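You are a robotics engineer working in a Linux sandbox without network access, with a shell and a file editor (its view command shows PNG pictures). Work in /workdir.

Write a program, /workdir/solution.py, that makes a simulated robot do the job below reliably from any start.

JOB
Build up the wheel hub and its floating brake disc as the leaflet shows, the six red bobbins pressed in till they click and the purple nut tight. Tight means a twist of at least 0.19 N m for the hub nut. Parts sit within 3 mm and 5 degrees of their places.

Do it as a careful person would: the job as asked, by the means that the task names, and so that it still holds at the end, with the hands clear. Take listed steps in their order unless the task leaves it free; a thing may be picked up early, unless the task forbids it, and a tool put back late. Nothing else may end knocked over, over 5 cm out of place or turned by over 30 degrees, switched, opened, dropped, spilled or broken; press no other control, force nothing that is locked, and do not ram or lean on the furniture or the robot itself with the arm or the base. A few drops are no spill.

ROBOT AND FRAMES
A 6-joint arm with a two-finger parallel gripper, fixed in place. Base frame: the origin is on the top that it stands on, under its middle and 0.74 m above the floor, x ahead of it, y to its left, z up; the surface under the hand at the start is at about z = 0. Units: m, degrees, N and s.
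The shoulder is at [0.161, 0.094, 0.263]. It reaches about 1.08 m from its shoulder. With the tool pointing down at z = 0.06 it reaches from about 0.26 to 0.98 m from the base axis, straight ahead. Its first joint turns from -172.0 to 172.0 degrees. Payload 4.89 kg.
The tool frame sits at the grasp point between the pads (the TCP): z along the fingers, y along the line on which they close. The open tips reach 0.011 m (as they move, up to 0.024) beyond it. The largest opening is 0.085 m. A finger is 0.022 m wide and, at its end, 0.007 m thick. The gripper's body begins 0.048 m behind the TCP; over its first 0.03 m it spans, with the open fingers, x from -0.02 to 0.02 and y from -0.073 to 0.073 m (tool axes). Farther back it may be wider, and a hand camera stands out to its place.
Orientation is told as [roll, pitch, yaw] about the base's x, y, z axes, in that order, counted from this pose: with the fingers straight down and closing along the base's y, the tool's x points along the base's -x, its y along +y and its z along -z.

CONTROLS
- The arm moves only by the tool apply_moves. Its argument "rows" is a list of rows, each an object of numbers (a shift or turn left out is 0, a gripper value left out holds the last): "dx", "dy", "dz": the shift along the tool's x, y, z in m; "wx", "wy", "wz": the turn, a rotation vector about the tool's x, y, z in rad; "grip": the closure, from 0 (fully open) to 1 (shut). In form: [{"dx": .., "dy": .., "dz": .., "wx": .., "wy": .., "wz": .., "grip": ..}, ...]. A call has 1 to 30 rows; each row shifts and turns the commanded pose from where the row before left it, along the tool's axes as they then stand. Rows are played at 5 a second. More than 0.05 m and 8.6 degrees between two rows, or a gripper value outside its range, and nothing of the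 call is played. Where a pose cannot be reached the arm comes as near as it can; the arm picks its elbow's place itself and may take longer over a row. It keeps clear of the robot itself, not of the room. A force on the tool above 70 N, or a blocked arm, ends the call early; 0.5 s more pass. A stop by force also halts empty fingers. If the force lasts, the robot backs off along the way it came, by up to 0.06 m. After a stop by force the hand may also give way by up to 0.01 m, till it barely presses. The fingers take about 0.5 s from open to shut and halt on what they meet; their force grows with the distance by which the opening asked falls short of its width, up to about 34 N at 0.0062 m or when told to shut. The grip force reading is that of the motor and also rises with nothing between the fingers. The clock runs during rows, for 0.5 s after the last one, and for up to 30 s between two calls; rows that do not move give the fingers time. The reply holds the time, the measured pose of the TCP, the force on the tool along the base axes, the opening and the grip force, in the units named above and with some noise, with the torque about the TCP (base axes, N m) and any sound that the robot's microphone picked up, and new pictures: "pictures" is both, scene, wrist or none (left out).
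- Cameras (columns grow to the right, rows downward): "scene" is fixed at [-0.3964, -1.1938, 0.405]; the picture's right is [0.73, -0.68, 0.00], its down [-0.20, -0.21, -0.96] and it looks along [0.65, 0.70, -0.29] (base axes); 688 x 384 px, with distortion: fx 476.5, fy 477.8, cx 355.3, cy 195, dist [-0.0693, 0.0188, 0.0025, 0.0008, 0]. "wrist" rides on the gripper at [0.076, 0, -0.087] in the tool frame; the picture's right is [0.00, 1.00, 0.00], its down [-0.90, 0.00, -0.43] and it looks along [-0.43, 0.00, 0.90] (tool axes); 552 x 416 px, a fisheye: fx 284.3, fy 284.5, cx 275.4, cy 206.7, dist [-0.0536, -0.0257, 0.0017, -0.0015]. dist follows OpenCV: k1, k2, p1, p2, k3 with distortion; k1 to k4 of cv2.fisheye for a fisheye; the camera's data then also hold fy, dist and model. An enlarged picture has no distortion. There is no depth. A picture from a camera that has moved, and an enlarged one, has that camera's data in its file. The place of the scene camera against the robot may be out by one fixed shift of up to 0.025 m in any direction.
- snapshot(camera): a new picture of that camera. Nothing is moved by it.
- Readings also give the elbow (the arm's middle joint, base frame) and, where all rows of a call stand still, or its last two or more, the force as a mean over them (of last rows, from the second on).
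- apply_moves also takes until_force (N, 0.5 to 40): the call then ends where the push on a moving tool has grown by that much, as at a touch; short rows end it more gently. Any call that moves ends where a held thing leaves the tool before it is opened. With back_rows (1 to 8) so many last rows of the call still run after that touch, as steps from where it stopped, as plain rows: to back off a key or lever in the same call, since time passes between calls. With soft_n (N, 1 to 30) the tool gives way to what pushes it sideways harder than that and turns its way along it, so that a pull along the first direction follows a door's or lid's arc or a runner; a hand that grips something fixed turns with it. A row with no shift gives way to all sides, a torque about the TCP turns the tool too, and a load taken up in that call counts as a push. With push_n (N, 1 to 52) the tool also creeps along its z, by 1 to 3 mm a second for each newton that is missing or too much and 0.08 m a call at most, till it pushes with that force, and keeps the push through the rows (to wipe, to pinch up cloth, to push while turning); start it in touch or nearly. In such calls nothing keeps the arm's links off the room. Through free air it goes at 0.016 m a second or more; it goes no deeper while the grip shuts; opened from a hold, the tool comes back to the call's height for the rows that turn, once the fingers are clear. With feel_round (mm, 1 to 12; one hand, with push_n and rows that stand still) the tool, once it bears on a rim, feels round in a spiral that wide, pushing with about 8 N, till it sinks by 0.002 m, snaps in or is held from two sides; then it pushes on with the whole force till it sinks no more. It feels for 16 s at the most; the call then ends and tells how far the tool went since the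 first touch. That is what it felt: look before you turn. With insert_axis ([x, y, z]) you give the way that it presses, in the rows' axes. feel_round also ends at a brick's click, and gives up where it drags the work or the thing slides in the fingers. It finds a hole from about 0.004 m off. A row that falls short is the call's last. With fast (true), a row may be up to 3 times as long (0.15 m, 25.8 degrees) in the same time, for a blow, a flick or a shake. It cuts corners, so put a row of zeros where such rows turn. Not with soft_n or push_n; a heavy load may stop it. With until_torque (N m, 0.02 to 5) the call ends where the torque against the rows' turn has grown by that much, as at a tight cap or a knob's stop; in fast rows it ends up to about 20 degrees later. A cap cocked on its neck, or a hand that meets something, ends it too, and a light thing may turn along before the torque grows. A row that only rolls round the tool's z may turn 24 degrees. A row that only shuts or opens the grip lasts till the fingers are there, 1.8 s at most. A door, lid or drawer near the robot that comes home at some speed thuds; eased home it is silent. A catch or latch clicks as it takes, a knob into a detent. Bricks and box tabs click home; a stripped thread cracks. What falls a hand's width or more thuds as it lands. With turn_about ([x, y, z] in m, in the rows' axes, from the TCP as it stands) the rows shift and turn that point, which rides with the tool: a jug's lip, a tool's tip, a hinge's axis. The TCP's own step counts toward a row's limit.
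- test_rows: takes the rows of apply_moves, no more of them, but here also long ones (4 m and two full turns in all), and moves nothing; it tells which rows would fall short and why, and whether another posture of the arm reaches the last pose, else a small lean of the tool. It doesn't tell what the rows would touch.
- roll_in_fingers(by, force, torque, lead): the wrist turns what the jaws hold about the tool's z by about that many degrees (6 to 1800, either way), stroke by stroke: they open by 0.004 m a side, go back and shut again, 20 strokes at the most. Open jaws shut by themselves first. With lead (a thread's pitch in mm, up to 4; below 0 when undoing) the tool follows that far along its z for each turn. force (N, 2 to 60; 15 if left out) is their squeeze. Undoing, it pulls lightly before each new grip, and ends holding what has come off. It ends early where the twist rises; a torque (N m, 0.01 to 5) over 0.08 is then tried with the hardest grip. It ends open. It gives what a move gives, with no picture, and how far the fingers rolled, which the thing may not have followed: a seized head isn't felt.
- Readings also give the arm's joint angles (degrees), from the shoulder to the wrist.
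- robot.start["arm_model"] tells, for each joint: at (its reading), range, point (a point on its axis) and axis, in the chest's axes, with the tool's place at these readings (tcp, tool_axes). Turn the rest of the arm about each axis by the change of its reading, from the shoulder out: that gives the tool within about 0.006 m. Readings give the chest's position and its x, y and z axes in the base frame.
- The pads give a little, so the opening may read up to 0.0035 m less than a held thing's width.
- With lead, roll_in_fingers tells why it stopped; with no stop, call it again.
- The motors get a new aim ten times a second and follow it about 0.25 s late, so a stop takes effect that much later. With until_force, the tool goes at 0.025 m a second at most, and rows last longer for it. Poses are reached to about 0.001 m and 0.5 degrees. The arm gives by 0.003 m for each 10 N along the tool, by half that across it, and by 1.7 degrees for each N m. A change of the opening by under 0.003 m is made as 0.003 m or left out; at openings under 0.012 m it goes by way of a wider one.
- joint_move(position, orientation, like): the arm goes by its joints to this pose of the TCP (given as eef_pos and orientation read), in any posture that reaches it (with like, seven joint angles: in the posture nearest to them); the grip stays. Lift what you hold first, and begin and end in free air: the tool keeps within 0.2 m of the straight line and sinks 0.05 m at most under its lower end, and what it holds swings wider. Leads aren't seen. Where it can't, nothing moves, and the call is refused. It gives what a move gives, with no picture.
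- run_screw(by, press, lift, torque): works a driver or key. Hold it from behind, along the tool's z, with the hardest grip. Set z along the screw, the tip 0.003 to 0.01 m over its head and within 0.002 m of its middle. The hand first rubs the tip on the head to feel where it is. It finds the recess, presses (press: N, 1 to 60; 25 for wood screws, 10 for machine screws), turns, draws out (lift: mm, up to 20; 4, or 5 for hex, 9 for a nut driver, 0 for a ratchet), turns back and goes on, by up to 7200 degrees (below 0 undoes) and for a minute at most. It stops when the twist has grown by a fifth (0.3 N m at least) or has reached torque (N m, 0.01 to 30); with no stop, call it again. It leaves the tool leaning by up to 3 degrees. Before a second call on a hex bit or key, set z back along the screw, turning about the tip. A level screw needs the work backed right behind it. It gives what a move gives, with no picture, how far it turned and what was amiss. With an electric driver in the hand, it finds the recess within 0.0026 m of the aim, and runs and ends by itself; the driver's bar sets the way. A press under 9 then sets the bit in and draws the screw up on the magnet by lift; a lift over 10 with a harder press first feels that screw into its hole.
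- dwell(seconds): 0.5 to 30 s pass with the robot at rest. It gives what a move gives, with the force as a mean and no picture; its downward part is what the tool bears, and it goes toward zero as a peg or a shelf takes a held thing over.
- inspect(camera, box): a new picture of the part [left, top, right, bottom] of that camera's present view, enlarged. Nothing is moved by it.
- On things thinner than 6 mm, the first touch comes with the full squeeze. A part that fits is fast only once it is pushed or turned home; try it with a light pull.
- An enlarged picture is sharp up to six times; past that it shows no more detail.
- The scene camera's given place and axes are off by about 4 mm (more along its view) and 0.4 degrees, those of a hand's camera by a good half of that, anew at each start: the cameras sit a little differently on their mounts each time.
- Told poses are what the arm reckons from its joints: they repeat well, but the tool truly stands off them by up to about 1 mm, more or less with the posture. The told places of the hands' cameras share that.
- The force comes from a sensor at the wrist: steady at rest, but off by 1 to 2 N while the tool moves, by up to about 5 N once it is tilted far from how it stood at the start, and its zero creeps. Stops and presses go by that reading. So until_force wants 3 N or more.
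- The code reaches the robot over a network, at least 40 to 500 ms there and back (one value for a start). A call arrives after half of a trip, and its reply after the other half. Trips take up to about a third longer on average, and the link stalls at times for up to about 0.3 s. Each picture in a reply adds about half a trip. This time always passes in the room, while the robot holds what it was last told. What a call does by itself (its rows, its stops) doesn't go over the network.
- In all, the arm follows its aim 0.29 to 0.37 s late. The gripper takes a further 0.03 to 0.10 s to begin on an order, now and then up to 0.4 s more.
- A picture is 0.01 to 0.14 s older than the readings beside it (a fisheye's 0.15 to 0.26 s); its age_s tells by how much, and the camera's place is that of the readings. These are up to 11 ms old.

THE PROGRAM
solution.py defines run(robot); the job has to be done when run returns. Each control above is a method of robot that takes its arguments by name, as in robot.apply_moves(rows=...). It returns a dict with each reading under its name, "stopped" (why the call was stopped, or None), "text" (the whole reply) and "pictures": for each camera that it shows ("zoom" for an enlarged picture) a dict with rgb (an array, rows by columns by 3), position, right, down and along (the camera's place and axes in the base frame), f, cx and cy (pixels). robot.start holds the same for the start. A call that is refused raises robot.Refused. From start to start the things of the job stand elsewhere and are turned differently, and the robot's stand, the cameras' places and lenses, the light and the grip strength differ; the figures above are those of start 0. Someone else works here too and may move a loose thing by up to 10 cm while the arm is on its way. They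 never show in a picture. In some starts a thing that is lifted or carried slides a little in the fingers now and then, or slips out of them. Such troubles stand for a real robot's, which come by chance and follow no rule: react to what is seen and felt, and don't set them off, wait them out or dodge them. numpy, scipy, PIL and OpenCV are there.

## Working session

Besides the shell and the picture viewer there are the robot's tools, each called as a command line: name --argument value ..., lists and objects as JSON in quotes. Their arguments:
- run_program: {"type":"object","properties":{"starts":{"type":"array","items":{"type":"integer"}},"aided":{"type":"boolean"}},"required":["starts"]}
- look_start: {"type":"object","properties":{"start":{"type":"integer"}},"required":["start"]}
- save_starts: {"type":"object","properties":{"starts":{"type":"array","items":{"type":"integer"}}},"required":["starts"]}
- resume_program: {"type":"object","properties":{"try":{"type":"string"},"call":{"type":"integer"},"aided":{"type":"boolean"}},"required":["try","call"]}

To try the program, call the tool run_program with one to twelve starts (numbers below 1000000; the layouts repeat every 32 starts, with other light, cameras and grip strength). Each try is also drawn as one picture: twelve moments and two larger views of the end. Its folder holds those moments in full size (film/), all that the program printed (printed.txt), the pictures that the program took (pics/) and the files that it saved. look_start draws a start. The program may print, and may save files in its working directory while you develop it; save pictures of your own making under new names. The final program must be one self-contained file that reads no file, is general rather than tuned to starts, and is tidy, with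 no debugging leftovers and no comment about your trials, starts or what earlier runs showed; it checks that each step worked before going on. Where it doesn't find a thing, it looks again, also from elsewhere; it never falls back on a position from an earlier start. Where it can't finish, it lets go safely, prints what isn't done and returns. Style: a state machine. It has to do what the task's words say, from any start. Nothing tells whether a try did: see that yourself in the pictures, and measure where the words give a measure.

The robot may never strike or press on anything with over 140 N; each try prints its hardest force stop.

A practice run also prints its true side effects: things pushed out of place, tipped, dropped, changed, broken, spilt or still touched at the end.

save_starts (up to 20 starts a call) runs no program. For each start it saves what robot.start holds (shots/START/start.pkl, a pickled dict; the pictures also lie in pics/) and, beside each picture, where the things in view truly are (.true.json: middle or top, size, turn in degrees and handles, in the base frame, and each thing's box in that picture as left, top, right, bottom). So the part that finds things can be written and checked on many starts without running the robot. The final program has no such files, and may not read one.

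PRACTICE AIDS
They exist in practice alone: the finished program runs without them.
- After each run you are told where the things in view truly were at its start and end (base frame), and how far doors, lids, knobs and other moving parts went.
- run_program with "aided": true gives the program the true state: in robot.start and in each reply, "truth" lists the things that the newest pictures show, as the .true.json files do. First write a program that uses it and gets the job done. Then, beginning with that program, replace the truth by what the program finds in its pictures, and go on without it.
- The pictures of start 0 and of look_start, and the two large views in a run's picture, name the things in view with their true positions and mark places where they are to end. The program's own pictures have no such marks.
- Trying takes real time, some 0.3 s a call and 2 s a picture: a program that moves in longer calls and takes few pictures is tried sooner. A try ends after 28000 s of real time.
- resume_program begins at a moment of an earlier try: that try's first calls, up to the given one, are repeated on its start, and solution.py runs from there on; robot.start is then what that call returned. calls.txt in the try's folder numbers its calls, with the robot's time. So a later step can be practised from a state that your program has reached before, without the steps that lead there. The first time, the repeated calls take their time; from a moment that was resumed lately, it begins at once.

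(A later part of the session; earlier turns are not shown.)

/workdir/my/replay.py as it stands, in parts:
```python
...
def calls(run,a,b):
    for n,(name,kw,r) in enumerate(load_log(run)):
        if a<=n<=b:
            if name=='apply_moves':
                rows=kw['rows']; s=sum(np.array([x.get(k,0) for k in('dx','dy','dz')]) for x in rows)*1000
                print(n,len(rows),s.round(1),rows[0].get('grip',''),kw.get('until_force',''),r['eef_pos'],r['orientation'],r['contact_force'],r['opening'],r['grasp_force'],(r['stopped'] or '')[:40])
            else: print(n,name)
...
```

run_program --starts '[345,351]' --aided false

```text
start 345: the program ran to its end; ended at 1510 s after 645 calls; force stops 0; side effects: none; picture: runs/051_start345/film.png
truly, at the start (base frame, m): disc carrier middle [0.704, 0.421, 0.01], turned 81.0 degrees; floating brake disc middle [0.1, 0.256, 0.024], turned 11.0 degrees; toothed ring middle [0.313, 0.017, 0.005], turned -118.0 degrees; wheel bearing middle [0.875, 0.226, 0.005], turned -108.0 degrees; bearing spacer middle [0.747, 0.269, 0.008], turned -118.0 degrees; wheel bearing middle [0.543, -0.027, 0.005], turned -124.0 degrees; disc bobbin middle [0.419, 0.223, 0.018], turned 72.0 degrees; disc bobbin middle [0.505, 0.084, 0.01], turned -11.0 degrees; disc bobbin middle [0.618, 0.257, 0.01], turned -40.0 degrees; disc bobbin middle [0.317, 0.277, 0.01], turned -175.0 degrees; disc bobbin middle [0.244, 0.075, 0.01], turned 93.0 degrees; disc bobbin middle [0.465, 0.263, 0.018], turned 77.0 degrees; hub nut middle [0.838, 0.329, 0.006], turned 19.0 degrees; leaflet middle [0.376, 0.51, 0.133], turned 1.0 degrees; bobbin board middle [0.41, 0.13, 0.009], turned 0.0 degrees
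truly, at the end (base frame, m): disc carrier middle [0.41, 0.28, 0.046], turned 120.0 degrees; floating brake disc middle [0.41, 0.28, 0.043], turned 0.0 degrees; toothed ring middle [0.41, 0.28, 0.06], turned -109.0 degrees; wheel bearing middle [0.41, 0.28, 0.094], turned -107.0 degrees; bearing spacer middle [0.41, 0.28, 0.082], turned -119.0 degrees; wheel bearing middle [0.41, 0.28, 0.069], turned -124.0 degrees; disc bobbin middle [0.378, 0.226, 0.045], turned 75.0 degrees; disc bobbin middle [0.441, 0.225, 0.045], turned -11.0 degrees; disc bobbin middle [0.442, 0.334, 0.045], turned -39.0 degrees; disc bobbin middle [0.347, 0.28, 0.045], turned -176.0 degrees; disc bobbin middle [0.379, 0.335, 0.045], turned 95.0 degrees; disc bobbin middle [0.473, 0.279, 0.045], turned 57.0 degrees; hub nut middle [0.41, 0.28, 0.106], turned 20.0 degrees; leaflet middle [0.376, 0.51, 0.133], turned 1.0 degrees; bobbin board middle [0.41, 0.13, 0.009], turned 0.0 degrees; disc rest middle [0.1, 0.256, 0.011], turned 3.0 degrees
The hub is built up: all six bobbins have clicked

start 351: the program ran to its end; ended at 1447 s after 640 calls; force stops 0; side effects: none; picture: runs/051_start351/film.png
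truly, at the start (base frame, m): disc carrier middle [0.327, -0.638, 0.01], turned -99.0 degrees; floating brake disc middle [0.272, -0.173, 0.024], turned -111.0 degrees; toothed ring middle [0.116, -0.785, 0.005], turned 11.0 degrees; wheel bearing middle [0.104, -0.691, 0.005], turned 60.0 degrees; bearing spacer middle [0.12, -0.907, 0.008], turned 22.0 degrees; wheel bearing middle [0.284, -0.903, 0.005], turned 105.0 degrees; disc bobbin middle [0.185, -0.473, 0.01], turned -166.0 degrees; disc bobbin middle [0.319, -0.347, 0.01], turned -19.0 degrees; disc bobbin middle [0.371, -0.484, 0.008], turned -99.0 degrees; disc bobbin middle [0.365, -0.337, 0.01], turned 49.0 degrees; disc bobbin middle [-0.009, -0.406, 0.01], turned -167.0 degrees; disc bobbin middle [0.322, -0.749, 0.01], turned -73.0 degrees; hub nut middle [0.551, -0.86, 0.006], turned -80.0 degrees; disc rest middle [0.272, -0.173, 0.011], turned -119.0 degrees; leaflet middle [0.539, -0.46, 0.133], turned -90.0 degrees
truly, at the end (base frame, m): disc carrier middle [0.28, -0.46, 0.046], turned -90.0 degrees; floating brake disc middle [0.28, -0.46, 0.043], turned -30.0 degrees; toothed ring middle [0.28, -0.46, 0.06], turned 15.0 degrees; wheel bearing middle [0.28, -0.46, 0.069], turned 60.0 degrees; wheel bearing middle [0.28, -0.46, 0.094], turned 105.0 degrees; disc bobbin middle [0.225, -0.491, 0.045], turned -167.0 degrees; disc bobbin middle [0.335, -0.429, 0.045], turned -33.0 degrees; disc bobbin middle [0.225, -0.428, 0.045], turned -99.0 degrees; disc bobbin middle [0.28, -0.397, 0.045], turned 49.0 degrees; disc bobbin middle [0.28, -0.523, 0.045], turned -168.0 degrees; disc bobbin middle [0.334, -0.492, 0.045], turned -74.0 degrees; hub nut middle [0.28, -0.46, 0.106], turned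 -76.0 degrees; leaflet middle [0.539, -0.46, 0.133], turned -90.0 degrees; bobbin board middle [0.13, -0.46, 0.009], turned -90.0 degrees; disc rest middle [0.272, -0.173, 0.011], turned -119.0 degrees
The hub is built up: all six bobbins have clicked
```

```bash
cd /workdir; python3 my/health.py '051_*'; grep -n "snap" runs/051_start345/dev.txt | cut -c1-150; python3 - <<'E'
L=[l.split() for l in open('runs/050_start345/calls.txt')]
out='';p=0
for n,t,_,a in [l[:4] for l in L]:
    t=float(t); out+=({'test_rows':'t','inspect':f' I{n} ','snapshot':f' S{n} ','dwell':'D','roll_in_fingers':'R'}.get(a) or f'{t-p:.1f},'); p=t
print(out)
E
```

```text
051_start345 low13 park5 press6/6@32 roll-T surv1 srch0 F: fit:
051_start351 low13 park5 press6/6@32 roll-T surv1 srch0 F: fit:
77:      #231 p=[0.4738, 0.2806, 0.0792] F=[-4.4, -1.1, 16.4] M=[-0.12, 0.09, 0.02]  heard: snap
92:      #266 p=[0.3487, 0.2815, 0.079] F=[-6.4, -2.5, 26.8] M=[-0.16, 0.09, 0.0]  heard: snap
107:      #302 p=[0.4433, 0.3356, 0.0788] F=[-7.2, -3.1, 32.4] M=[-0.22, 0.29, -0.01]  heard: snap
122:      #337 p=[0.4426, 0.2257, 0.0788] F=[-4.8, -4.7, 25.6] M=[-0.23, 0.12, 0.06]  heard: snap
137:      #383 p=[0.3797, 0.2268, 0.0792] F=[-4.2, -0.5, 18.3] M=[-0.11, 0.05, 0.03]  heard: snap
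162:      #446 p=[0.38, 0.3355, 0.0794] F=[-4.5, -1.8, 17.0] M=[-0.14, 0.05, 0.01]  heard: snap
t3.6,t2.3, S5 t7.1,2.2, S9 t5.6, S12 t3.9, S15 t3.4, S18 t4.0, S21 t4.1, S24 t4.6, I27 t5.8, I30 t6.3, I33 t5.8, I36 t7.0,7.0, I40 t2.6, I43 t1.9,7.0,4.8,2.5, I49 t1.6,1.7,7.0,2.3, I55 1.9,3.8,1.4,2.9,t4.0, I62 1.9,3.4,3.0,1.4,2.2,t1.8,7.1,2.3,2.2,1.7, I74 t5.0, I77 t1.6,1.7,7.0,2.3, I83 2.0,3.9,1.4,2.8,t4.4, I90 3.7,2.8,1.5,2.2,t6.1,1.6, I98 t2.0,7.1,4.8,2.4, I104 t1.6,1.6,7.1,2.0, I110 1.9,3.8,1.5,2.8,t3.4, I117 3.7,4.1,1.4,2.2,t4.8,1.6, I125 t4.9, I128 t1.7,2.4, I132 4.0,2.0,2.9,t6.8, I138 2.0,5.3,2.2,3.5,1.4,2.4,t2.1,1.5, I148 t4.9, I151 t4.2, I154 t6.9,7.0,1.2, I159 t1.9,3.0, I163 3.9,1.7,1.4,2.4,2.3,t4.0,1.8,3.1,5.3,5.4,3.5,1.4,2.5, I178  S179 2.0,5.2, I182  S183 2.2,1.6,2.1,1.8,3.8,2.3,2.4,1.8,t3.2,1.6, I195 t4.8, I198 t5.2, I201 t7.1,3.6, I205 t1.6,2.7, I209 3.9,1.6,1.5,2.8,t3.6, I216 1.8,2.4, I219 1.9,1.6,2.0,2.0,3.0,1.5,2.2,t1.5,2.0,3.6,1.8,1.9,1.8,2.0,t5.2,1.6, I238 t5.4, I241 t1.6,2.6, I245 3.9,1.5,2.9,t3.6, I251 2.7, I253 2.3,2.0,3.7,1.6,2.2,t1.5,2.0,3.5,1.8,1.8,2.1,t4.0,1.8, I269 t5.4, I272 t1.6,2.6, I276 3.9,1.4,2.8,t4.3, I282 1.9,2.4, I285 1.9,1.7,1.6,2.1,1.6,1.7,2.0,3.0,1.4,2.0,t1.5,2.0,3.5,1.8,1.9,1.9,2.1,t4.0,1.8, I307 t5.5, I310 t1.6,2.6, I314 3.9,1.6,1.4,2.8,t4.2, I321 1.9,2.4, I324 2.0,1.6,1.7,1.6,1.6,2.0,2.0,3.3,1.5,2.0,t1.5,2.0,3.5,1.8,1.8,1.9,2.0,t4.5,1.9, I346 t7.1,4.6, I350 t1.6,2.6, I354 3.8,1.4,2.8,t5.8,2.4, I361 2.8, I363 1.9,1.6,2.1,2.0,3.7,1.4,2.0,t1.5,2.0,3.5,1.8,1.8,2.0,t1.6,7.0,5.9,2.2,1.8, I384 t5.9, I387 t1.6,4.2,5.5, I392 3.9,1.4,2.8,t4.2,1.8, I399 t3.3, I402 3.7,3.3,1.5,2.2,t6.4,1.6, I410 t7.1,4.2, I414 t1.6,2.7, I418 4.1,1.4,2.8,t5.8,2.5, I425 2.7, I427 1.9,2.0,1.8,4.2,1.9,3.5,1.4,2.1,t1.5,2.0,3.6,1.8,1.8,2.1,t7.1,2.0, I446 t4.8,5.1, I450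 t1.4,2.4, I454 4.0,1.2,2.8,t3.6, I460 3.7,3.5,1.4,2.2,t3.1,1.4, I468 t4.8, I471 t1.5,2.2, I475 4.1,2.1,2.9,t6.2, I481 1.8,1.7,1.6,1.6,1.6,4.7,3.4,1.5,2.4,t3.2,1.4, I494 t6.1, I497 t4.4, I500 t4.9, I503 t1.4,2.1, I507 4.9,t5.5,1.8,1.4, S513 t6.5, S516 t7.1,2.2, S520 t3.7, S523 t4.0,1.8, S527 t4.2, S530 t5.2, I533 t4.9, I536 t1.4,2.1, I540 4.1,1.6,2.0,3.0,t6.4,1.8, I548 1.9,4.2,3.8,1.5,2.2,t2.6,1.5, I557 t4.9, I560 t4.2, I563 t4.8, I566 t1.4,2.1, I570 4.1,2.0,2.9,t7.1, I576 1.9,3.9,3.7,1.5,2.2,t3.0,1.5, I585 t5.4, I588 t5.8,1.8, I592 t4.8, I595 t1.4,2.1, I599 3.9,2.0,2.8,t2.5,6.8,1.9, I607 3.4,3.1,1.5,2.2,t2.0,1.4, I615 t4.8, I618 t4.9,1.8, I622 t4.8, I625 t1.5,2.2, I629 4.1,2.2,2.9,t6.8,2.0,1.9, I637 1.9,1.6,2.2,2.7,1.4,2.0,t2.3,1.4, I647 t4.9, I650 t1.4,4.4,3.8,RR2.2,t2.2,1.4, I661 t4.8, I664 5.0,t4.9,
```

```bash
cd /workdir; cat > solution.py <<'E'
def run(robot):
    print(robot.start["text"][:700])
E
```

```text
(no output)
```

resume_program --try "050_start345" --call 656

```text
start 345: the program ran to its end; ended at 1555 s after 0 calls; force stops 1, the hardest at 70 N; side effects: none; picture: runs/052_start345/film.png
truly, at the start (base frame, m): disc carrier middle [0.704, 0.421, 0.01], turned 81.0 degrees; floating brake disc middle [0.1, 0.256, 0.024], turned 11.0 degrees; toothed ring middle [0.313, 0.017, 0.005], turned -118.0 degrees; wheel bearing middle [0.875, 0.226, 0.005], turned -108.0 degrees; bearing spacer middle [0.747, 0.269, 0.008], turned -118.0 degrees; wheel bearing middle [0.543, -0.027, 0.005], turned -124.0 degrees; disc bobbin middle [0.419, 0.223, 0.018], turned 72.0 degrees; disc bobbin middle [0.505, 0.084, 0.01], turned -11.0 degrees; disc bobbin middle [0.618, 0.257, 0.01], turned -40.0 degrees; disc bobbin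 middle [0.317, 0.277, 0.01], turned -175.0 degrees; disc bobbin middle [0.244, 0.075, 0.01], turned 93.0 degrees; disc bobbin middle [0.465, 0.263, 0.018], turned 77.0 degrees; hub nut middle [0.838, 0.329, 0.006], turned 19.0 degrees; leaflet middle [0.376, 0.51, 0.133], turned 1.0 degrees; bobbin board middle [0.41, 0.13, 0.009], turned 0.0 degrees
truly, at the end (base frame, m): disc carrier middle [0.41, 0.28, 0.046], turned 120.0 degrees; floating brake disc middle [0.41, 0.28, 0.043], turned 0.0 degrees; toothed ring middle [0.41, 0.28, 0.06], turned -124.0 degrees; wheel bearing middle [0.41, 0.28, 0.094], turned -92.0 degrees; bearing spacer middle [0.41, 0.28, 0.082], turned -118.0 degrees; wheel bearing middle [0.41, 0.28, 0.069], turned -122.0 degrees; disc bobbin middle [0.379, 0.335, 0.045], turned 71.0 degrees; disc bobbin middle [0.379, 0.226, 0.045], turned -13.0 degrees; disc bobbin middle [0.442, 0.225, 0.045], turned -42.0 degrees; disc bobbin middle [0.347, 0.28, 0.045], turned -176.0 degrees; disc bobbin middle [0.442, 0.335, 0.045], turned 94.0 degrees; disc bobbin middle [0.473, 0.28, 0.045], turned 56.0 degrees; hub nut middle [0.41, 0.28, 0.106], turned 19.0 degrees; bobbin board middle [0.41, 0.13, 0.009], turned 0.0 degrees; leaflet middle [0.376, 0.51, 0.133], turned 1.0 degrees; disc rest middle [0.1, 0.256, 0.011], turned 3.0 degrees
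time: 1554.6
eef_pos: [0.4104, 0.28, 0.1254]
orientation: [0.2, -0.4, 19.1]
contact_force: [-0.2, 0.7, 0.3]
mean force: [-0.08, 0.72, 0.43]
moment: [-0.08, -0.03, 0.01]
opening: 0.0729
grasp_force: 0.1
joint angles: [21.1, 12.0, 0.0, 130.7, 143.2, 89.8, 2.0]
elbow: [0.1401, 0.0379, 0.679]
chest position: [-0.0001, -0.0002, 0.263]
chest axes: [[1.0, 0.0, 0.0], [0.0, 1.0, 0.0], [0.0, 0.0, 1.0]]
stops so far: 1, the hardest at 70 N
fingers rolled: 389.0
strokes: 5
stopped: the twist at the wrist rose to the torque asked for
```

resume_program --try "050_start345" --call 442

```text
start 345: the program ran to its end; ended at 993 s after 0 calls; force stops 0; side effects: none; picture: runs/053_start345/film.png
truly, at the start (base frame, m): disc carrier middle [0.704, 0.421, 0.01], turned 81.0 degrees; floating brake disc middle [0.1, 0.256, 0.024], turned 11.0 degrees; toothed ring middle [0.313, 0.017, 0.005], turned -118.0 degrees; wheel bearing middle [0.875, 0.226, 0.005], turned -108.0 degrees; bearing spacer middle [0.747, 0.269, 0.008], turned -118.0 degrees; wheel bearing middle [0.543, -0.027, 0.005], turned -124.0 degrees; disc bobbin middle [0.419, 0.223, 0.018], turned 72.0 degrees; disc bobbin middle [0.505, 0.084, 0.01], turned -11.0 degrees; disc bobbin middle [0.618, 0.257, 0.01], turned -40.0 degrees; disc bobbin middle [0.317, 0.277, 0.01], turned -175.0 degrees; disc bobbin middle [0.244, 0.075, 0.01], turned 93.0 degrees; disc bobbin middle [0.465, 0.263, 0.018], turned 77.0 degrees; hub nut middle [0.838, 0.329, 0.006], turned 19.0 degrees; leaflet middle [0.376, 0.51, 0.133], turned 1.0 degrees; bobbin board middle [0.41, 0.13, 0.009], turned 0.0 degrees
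truly, at the end (base frame, m): disc carrier middle [0.41, 0.28, 0.046], turned 120.0 degrees; floating brake disc middle [0.41, 0.28, 0.043], turned 0.0 degrees; toothed ring middle [0.313, 0.017, 0.005], turned -118.0 degrees; wheel bearing middle [0.875, 0.226, 0.005], turned -108.0 degrees; bearing spacer middle [0.747, 0.269, 0.008], turned -118.0 degrees; wheel bearing middle [0.543, -0.027, 0.005], turned -124.0 degrees; disc bobbin middle [0.379, 0.335, 0.045], turned 71.0 degrees; disc bobbin middle [0.379, 0.226, 0.045], turned -13.0 degrees; disc bobbin middle [0.442, 0.225, 0.045], turned -42.0 degrees; disc bobbin middle [0.347, 0.28, 0.045], turned -176.0 degrees; disc bobbin middle [0.442, 0.335, 0.045], turned 94.0 degrees; disc bobbin middle [0.473, 0.28, 0.045], turned 56.0 degrees; hub nut middle [0.838, 0.329, 0.006], turned 19.0 degrees; leaflet middle [0.376, 0.51, 0.133], turned 1.0 degrees; bobbin board middle [0.41, 0.13, 0.009], turned 0.0 degrees; disc rest middle [0.1, 0.256, 0.011], turned 3.0 degrees
time: 992.7
eef_pos: [0.4417, 0.3362, 0.0946]
orientation: [0.1, 0.2, -89.9]
contact_force: [0.2, 0.6, -0.8]
mean force: [0.0, 0.6, -0.79]
moment: [-0.08, 0.01, -0.01]
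opening: 0.0
grasp_force: 24.6
joint angles: [26.0, 22.5, 0.0, 122.1, 144.7, 89.8, 115.9]
elbow: [0.2031, 0.0779, 0.656]
joints allow a turn about the tool's z of: [60.0, -290.0]
chest position: [-0.0001, -0.0002, 0.263]
chest axes: [[1.0, 0.0, 0.0], [0.0, 1.0, 0.0], [0.0, 0.0, 1.0]]
```

resume_program --try "050_start345" --call 654

```text
start 345: the program ran to its end; ended at 1442 s after 0 calls; force stops 1, the hardest at 70 N; side effects: none; picture: runs/054_start345/film.png
truly, at the start (base frame, m): disc carrier middle [0.704, 0.421, 0.01], turned 81.0 degrees; floating brake disc middle [0.1, 0.256, 0.024], turned 11.0 degrees; toothed ring middle [0.313, 0.017, 0.005], turned -118.0 degrees; wheel bearing middle [0.875, 0.226, 0.005], turned -108.0 degrees; bearing spacer middle [0.747, 0.269, 0.008], turned -118.0 degrees; wheel bearing middle [0.543, -0.027, 0.005], turned -124.0 degrees; disc bobbin middle [0.419, 0.223, 0.018], turned 72.0 degrees; disc bobbin middle [0.505, 0.084, 0.01], turned -11.0 degrees; disc bobbin middle [0.618, 0.257, 0.01], turned -40.0 degrees; disc bobbin middle [0.317, 0.277, 0.01], turned -175.0 degrees; disc bobbin middle [0.244, 0.075, 0.01], turned 93.0 degrees; disc bobbin middle [0.465, 0.263, 0.018], turned 77.0 degrees; hub nut middle [0.838, 0.329, 0.006], turned 19.0 degrees; leaflet middle [0.376, 0.51, 0.133], turned 1.0 degrees; bobbin board middle [0.41, 0.13, 0.009], turned 0.0 degrees
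truly, at the end (base frame, m): disc carrier middle [0.41, 0.28, 0.046], turned 120.0 degrees; floating brake disc middle [0.41, 0.28, 0.043], turned 0.0 degrees; toothed ring middle [0.41, 0.28, 0.06], turned -124.0 degrees; wheel bearing middle [0.41, 0.28, 0.094], turned -92.0 degrees; bearing spacer middle [0.41, 0.28, 0.082], turned -118.0 degrees; wheel bearing middle [0.41, 0.28, 0.069], turned -122.0 degrees; disc bobbin middle [0.379, 0.335, 0.045], turned 71.0 degrees; disc bobbin middle [0.379, 0.226, 0.045], turned -13.0 degrees; disc bobbin middle [0.442, 0.225, 0.045], turned -42.0 degrees; disc bobbin middle [0.347, 0.28, 0.045], turned -176.0 degrees; disc bobbin middle [0.442, 0.335, 0.045], turned 94.0 degrees; disc bobbin middle [0.473, 0.28, 0.045], turned 56.0 degrees; hub nut middle [0.41, 0.28, 0.112], turned 13.0 degrees; bobbin board middle [0.41, 0.13, 0.009], turned 0.0 degrees; leaflet middle [0.376, 0.51, 0.133], turned 1.0 degrees; disc rest middle [0.1, 0.256, 0.011], turned 3.0 degrees
time: 1441.5
eef_pos: [0.4111, 0.2804, 0.1311]
orientation: [0.1, -0.3, 19.7]
contact_force: [0.4, 1.4, 1.0]
mean force: [0.18, 1.43, 0.77]
moment: [-0.17, 0.08, -0.01]
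opening: 0.0645
grasp_force: 0.1
joint angles: [21.2, 11.4, 0.0, 130.2, 141.9, 89.9, 1.5]
elbow: [0.1361, 0.0369, 0.68]
joints allow a turn about the tool's z of: [170.0, -170.0]
chest position: [-0.0001, -0.0002, 0.263]
chest axes: [[1.0, 0.0, 0.0], [0.0, 1.0, 0.0], [0.0, 0.0, 1.0]]
stops so far: 1, the hardest at 70 N
```

```bash
cd /workdir; cat > solution.py <<'E'
def run(robot):
    print(*[l for l in robot.start["text"].splitlines() if l.split(":")[0] not in ("joint angles","elbow","chest position","chest axes")], sep=" | ")
E
sed -n 443,512p runs/050_start345/calls.txt | awk '{printf "%s:%s%s ", $1,$2,substr($4,1,1)}'
```

```text
443:993.3t 444:1000.4a 445:1002.4a 446:1002.9i 447:1003.6t 448:1008.4a 449:1013.5a 450:1013.9i 451:1015.3t 452:1016.7a 453:1019.1a 454:1019.5i 455:1023.5a 456:1024.7a 457:1027.5a 458:1028.0t 459:1031.6a 460:1032.0i 461:1035.7a 462:1039.2a 463:1040.6a 464:1042.8a 465:1043.2t 466:1046.3a 467:1047.7a 468:1048.1i 469:1048.8t 470:1053.6a 471:1054.0i 472:1055.0t 473:1056.5a 474:1058.7a 475:1059.1i 476:1063.2a 477:1065.3a 478:1068.2a 479:1069.1t 480:1075.3a 481:1075.8i 482:1077.6a 483:1079.3a 484:1080.9a 485:1082.5a 486:1084.1a 487:1088.8a 488:1092.2a 489:1093.7a 490:1096.1a 491:1096.8t 492:1100.0a 493:1101.4a 494:1101.8i 495:1102.7t 496:1108.8a 497:1109.2i 498:1110.1t 499:1114.5a 500:1114.9i 501:1115.6t 502:1120.5a 503:1120.9i 504:1121.8t 505:1123.2a 506:1125.3a 507:1125.7i 508:1130.6a 509:1131.1t 510:1136.6a 511:1138.4a 512:1139.8a 
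```

resume_program --try "050_start345" --call 508

```text
start 345: the program ran to its end; ended at 1131 s after 0 calls; force stops 1, the hardest at 70 N; side effects: none; picture: runs/055_start345/film.png
truly, at the start (base frame, m): disc carrier middle [0.704, 0.421, 0.01], turned 81.0 degrees; floating brake disc middle [0.1, 0.256, 0.024], turned 11.0 degrees; toothed ring middle [0.313, 0.017, 0.005], turned -118.0 degrees; wheel bearing middle [0.875, 0.226, 0.005], turned -108.0 degrees; bearing spacer middle [0.747, 0.269, 0.008], turned -118.0 degrees; wheel bearing middle [0.543, -0.027, 0.005], turned -124.0 degrees; disc bobbin middle [0.419, 0.223, 0.018], turned 72.0 degrees; disc bobbin middle [0.505, 0.084, 0.01], turned -11.0 degrees; disc bobbin middle [0.618, 0.257, 0.01], turned -40.0 degrees; disc bobbin middle [0.317, 0.277, 0.01], turned -175.0 degrees; disc bobbin middle [0.244, 0.075, 0.01], turned 93.0 degrees; disc bobbin middle [0.465, 0.263, 0.018], turned 77.0 degrees; hub nut middle [0.838, 0.329, 0.006], turned 19.0 degrees; leaflet middle [0.376, 0.51, 0.133], turned 1.0 degrees; bobbin board middle [0.41, 0.13, 0.009], turned 0.0 degrees
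truly, at the end (base frame, m): disc carrier middle [0.41, 0.28, 0.046], turned 120.0 degrees; floating brake disc middle [0.41, 0.28, 0.043], turned 0.0 degrees; toothed ring middle [0.41, 0.28, 0.06], turned -124.0 degrees; wheel bearing middle [0.875, 0.226, 0.005], turned -108.0 degrees; bearing spacer middle [0.747, 0.269, 0.008], turned -118.0 degrees; wheel bearing middle [0.516, 0.028, 0.005], turned -124.0 degrees; disc bobbin middle [0.379, 0.226, 0.045], turned -13.0 degrees; disc bobbin middle [0.442, 0.225, 0.045], turned -42.0 degrees; disc bobbin middle [0.347, 0.28, 0.045], turned -176.0 degrees; disc bobbin middle [0.442, 0.335, 0.045], turned 94.0 degrees; disc bobbin middle [0.473, 0.28, 0.045], turned 56.0 degrees; hub nut middle [0.838, 0.329, 0.006], turned 19.0 degrees; bobbin board middle [0.41, 0.13, 0.009], turned 0.0 degrees
time: 1130.6 | eef_pos: [0.5445, -0.026, 0.1324] | orientation: [0.3, 0.2, -75.5] | contact_force: [-0.2, 0.4, -0.9] | mean force: [-0.11, 0.54, -0.34] | moment: [-0.01, -0.05, -0.01] | opening: 0.0693 | grasp_force: 0.1 | joints allow a turn about the tool's z of: [110.0, -230.0] | stops so far: 1, the hardest at 70 N
```

resume_program --try "050_start345" --call 487

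```text
start 345: the program ran to its end; ended at 1089 s after 0 calls; force stops 1, the hardest at 70 N; side effects: hub ring is still touched; picture: runs/056_start345/film.png
truly, at the start (base frame, m): disc carrier middle [0.704, 0.421, 0.01], turned 81.0 degrees; floating brake disc middle [0.1, 0.256, 0.024], turned 11.0 degrees; toothed ring middle [0.313, 0.017, 0.005], turned -118.0 degrees; wheel bearing middle [0.875, 0.226, 0.005], turned -108.0 degrees; bearing spacer middle [0.747, 0.269, 0.008], turned -118.0 degrees; wheel bearing middle [0.543, -0.027, 0.005], turned -124.0 degrees; disc bobbin middle [0.419, 0.223, 0.018], turned 72.0 degrees; disc bobbin middle [0.505, 0.084, 0.01], turned -11.0 degrees; disc bobbin middle [0.618, 0.257, 0.01], turned -40.0 degrees; disc bobbin middle [0.317, 0.277, 0.01], turned -175.0 degrees; disc bobbin middle [0.244, 0.075, 0.01], turned 93.0 degrees; disc bobbin middle [0.465, 0.263, 0.018], turned 77.0 degrees; hub nut middle [0.838, 0.329, 0.006], turned 19.0 degrees; leaflet middle [0.376, 0.51, 0.133], turned 1.0 degrees; bobbin board middle [0.41, 0.13, 0.009], turned 0.0 degrees
truly, at the end (base frame, m): disc carrier middle [0.41, 0.28, 0.046], turned 120.0 degrees; floating brake disc middle [0.41, 0.28, 0.043], turned 0.0 degrees; toothed ring middle [0.41, 0.28, 0.065], turned -124.0 degrees; wheel bearing middle [0.875, 0.226, 0.005], turned -108.0 degrees; bearing spacer middle [0.747, 0.269, 0.008], turned -118.0 degrees; wheel bearing middle [0.543, -0.027, 0.005], turned -124.0 degrees; disc bobbin middle [0.379, 0.335, 0.045], turned 71.0 degrees; disc bobbin middle [0.379, 0.226, 0.045], turned -13.0 degrees; disc bobbin middle [0.442, 0.225, 0.045], turned -42.0 degrees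; disc bobbin middle [0.347, 0.28, 0.045], turned -176.0 degrees; disc bobbin middle [0.442, 0.335, 0.045], turned 94.0 degrees; disc bobbin middle [0.473, 0.28, 0.045], turned 56.0 degrees; hub nut middle [0.838, 0.329, 0.006], turned 19.0 degrees; bobbin board middle [0.41, 0.13, 0.009], turned 0.0 degrees; leaflet middle [0.376, 0.51, 0.133], turned 1.0 degrees; disc rest middle [0.1, 0.256, 0.011], turned 3.0 degrees
time: 1088.8 | eef_pos: [0.4105, 0.2814, 0.0821] | orientation: [0.1, 0.2, -105.1] | contact_force: [0.1, 1.0, -0.8] | mean force: [0.16, 0.78, -1.03] | moment: [-0.12, 0.01, 0.03] | opening: 0.0567 | grasp_force: 30.1 | joints allow a turn about the tool's z of: [40.0, -300.0] | stops so far: 1, the hardest at 70 N
```

resume_program --try "050_start345" --call 456

```text
start 345: the program ran to its end; ended at 1025 s after 0 calls; force stops 1, the hardest at 70 N; side effects: hub ring is still touched; picture: runs/057_start345/film.png
truly, at the start (base frame, m): disc carrier middle [0.704, 0.421, 0.01], turned 81.0 degrees; floating brake disc middle [0.1, 0.256, 0.024], turned 11.0 degrees; toothed ring middle [0.313, 0.017, 0.005], turned -118.0 degrees; wheel bearing middle [0.875, 0.226, 0.005], turned -108.0 degrees; bearing spacer middle [0.747, 0.269, 0.008], turned -118.0 degrees; wheel bearing middle [0.543, -0.027, 0.005], turned -124.0 degrees; disc bobbin middle [0.419, 0.223, 0.018], turned 72.0 degrees; disc bobbin middle [0.505, 0.084, 0.01], turned -11.0 degrees; disc bobbin middle [0.618, 0.257, 0.01], turned -40.0 degrees; disc bobbin middle [0.317, 0.277, 0.01], turned -175.0 degrees; disc bobbin middle [0.244, 0.075, 0.01], turned 93.0 degrees; disc bobbin middle [0.465, 0.263, 0.018], turned 77.0 degrees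; hub nut middle [0.838, 0.329, 0.006], turned 19.0 degrees; leaflet middle [0.376, 0.51, 0.133], turned 1.0 degrees; bobbin board middle [0.41, 0.13, 0.009], turned 0.0 degrees
truly, at the end (base frame, m): disc carrier middle [0.41, 0.28, 0.046], turned 120.0 degrees; floating brake disc middle [0.41, 0.28, 0.043], turned 0.0 degrees; toothed ring middle [0.312, 0.018, 0.005], turned -117.0 degrees; wheel bearing middle [0.875, 0.226, 0.005], turned -108.0 degrees; bearing spacer middle [0.747, 0.269, 0.008], turned -118.0 degrees; wheel bearing middle [0.543, -0.027, 0.005], turned -124.0 degrees; disc bobbin middle [0.379, 0.226, 0.045], turned -13.0 degrees; disc bobbin middle [0.442, 0.225, 0.045], turned -42.0 degrees; disc bobbin middle [0.347, 0.28, 0.045], turned -176.0 degrees; disc bobbin middle [0.442, 0.335, 0.045], turned 94.0 degrees; disc bobbin middle [0.473, 0.28, 0.045], turned 56.0 degrees; hub nut middle [0.838, 0.329, 0.006], turned 19.0 degrees; bobbin board middle [0.41, 0.13, 0.009], turned 0.0 degrees; disc rest middle [0.1, 0.256, 0.011], turned 3.0 degrees
time: 1024.7 | eef_pos: [0.315, 0.0177, 0.0243] | orientation: [0.2, 19.8, -7.6] | contact_force: [0.2, 0.2, -0.9] | mean force: [0.47, -0.05, 3.94] | moment: [-0.06, 0.02, 0.04] | opening: 0.0567 | grasp_force: 30.4 | joints allow a turn about the tool's z of: [190.0, -160.0] | stops so far: 1, the hardest at 70 N | stopped in row 1: the force on the tool passed its limit at 70 N (the readings are from after the stop); the commanded pose is now the measured one
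```

resume_program --try "050_start345" --call 455

```text
start 345: the program ran to its end; ended at 1024 s after 0 calls; force stops 0; side effects: none; picture: runs/058_start345/film.png
truly, at the start (base frame, m): disc carrier middle [0.704, 0.421, 0.01], turned 81.0 degrees; floating brake disc middle [0.1, 0.256, 0.024], turned 11.0 degrees; toothed ring middle [0.313, 0.017, 0.005], turned -118.0 degrees; wheel bearing middle [0.875, 0.226, 0.005], turned -108.0 degrees; bearing spacer middle [0.747, 0.269, 0.008], turned -118.0 degrees; wheel bearing middle [0.543, -0.027, 0.005], turned -124.0 degrees; disc bobbin middle [0.419, 0.223, 0.018], turned 72.0 degrees; disc bobbin middle [0.505, 0.084, 0.01], turned -11.0 degrees; disc bobbin middle [0.618, 0.257, 0.01], turned -40.0 degrees; disc bobbin middle [0.317, 0.277, 0.01], turned -175.0 degrees; disc bobbin middle [0.244, 0.075, 0.01], turned 93.0 degrees; disc bobbin middle [0.465, 0.263, 0.018], turned 77.0 degrees; hub nut middle [0.838, 0.329, 0.006], turned 19.0 degrees; leaflet middle [0.376, 0.51, 0.133], turned 1.0 degrees; bobbin board middle [0.41, 0.13, 0.009], turned 0.0 degrees
truly, at the end (base frame, m): disc carrier middle [0.41, 0.28, 0.046], turned 120.0 degrees; floating brake disc middle [0.41, 0.28, 0.043], turned 0.0 degrees; toothed ring middle [0.313, 0.017, 0.005], turned -118.0 degrees; wheel bearing middle [0.875, 0.226, 0.005], turned -108.0 degrees; bearing spacer middle [0.747, 0.269, 0.008], turned -118.0 degrees; wheel bearing middle [0.543, -0.027, 0.005], turned -124.0 degrees; disc bobbin middle [0.379, 0.226, 0.045], turned -13.0 degrees; disc bobbin middle [0.442, 0.225, 0.045], turned -42.0 degrees; disc bobbin middle [0.347, 0.28, 0.045], turned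 -176.0 degrees; disc bobbin middle [0.442, 0.335, 0.045], turned 94.0 degrees; disc bobbin middle [0.473, 0.28, 0.045], turned 56.0 degrees; hub nut middle [0.838, 0.329, 0.006], turned 19.0 degrees; bobbin board middle [0.41, 0.13, 0.009], turned 0.0 degrees; disc rest middle [0.1, 0.256, 0.011], turned 3.0 degrees
time: 1023.5 | eef_pos: [0.3151, 0.0176, 0.0241] | orientation: [0.1, 19.8, -7.6] | contact_force: [0.6, 0.3, -0.4] | mean force: [0.45, 0.04, -0.02] | moment: [-0.04, 0.1, 0.08] | opening: 0.0725 | grasp_force: 0.1 | joints allow a turn about the tool's z of: [190.0, -160.0]
```

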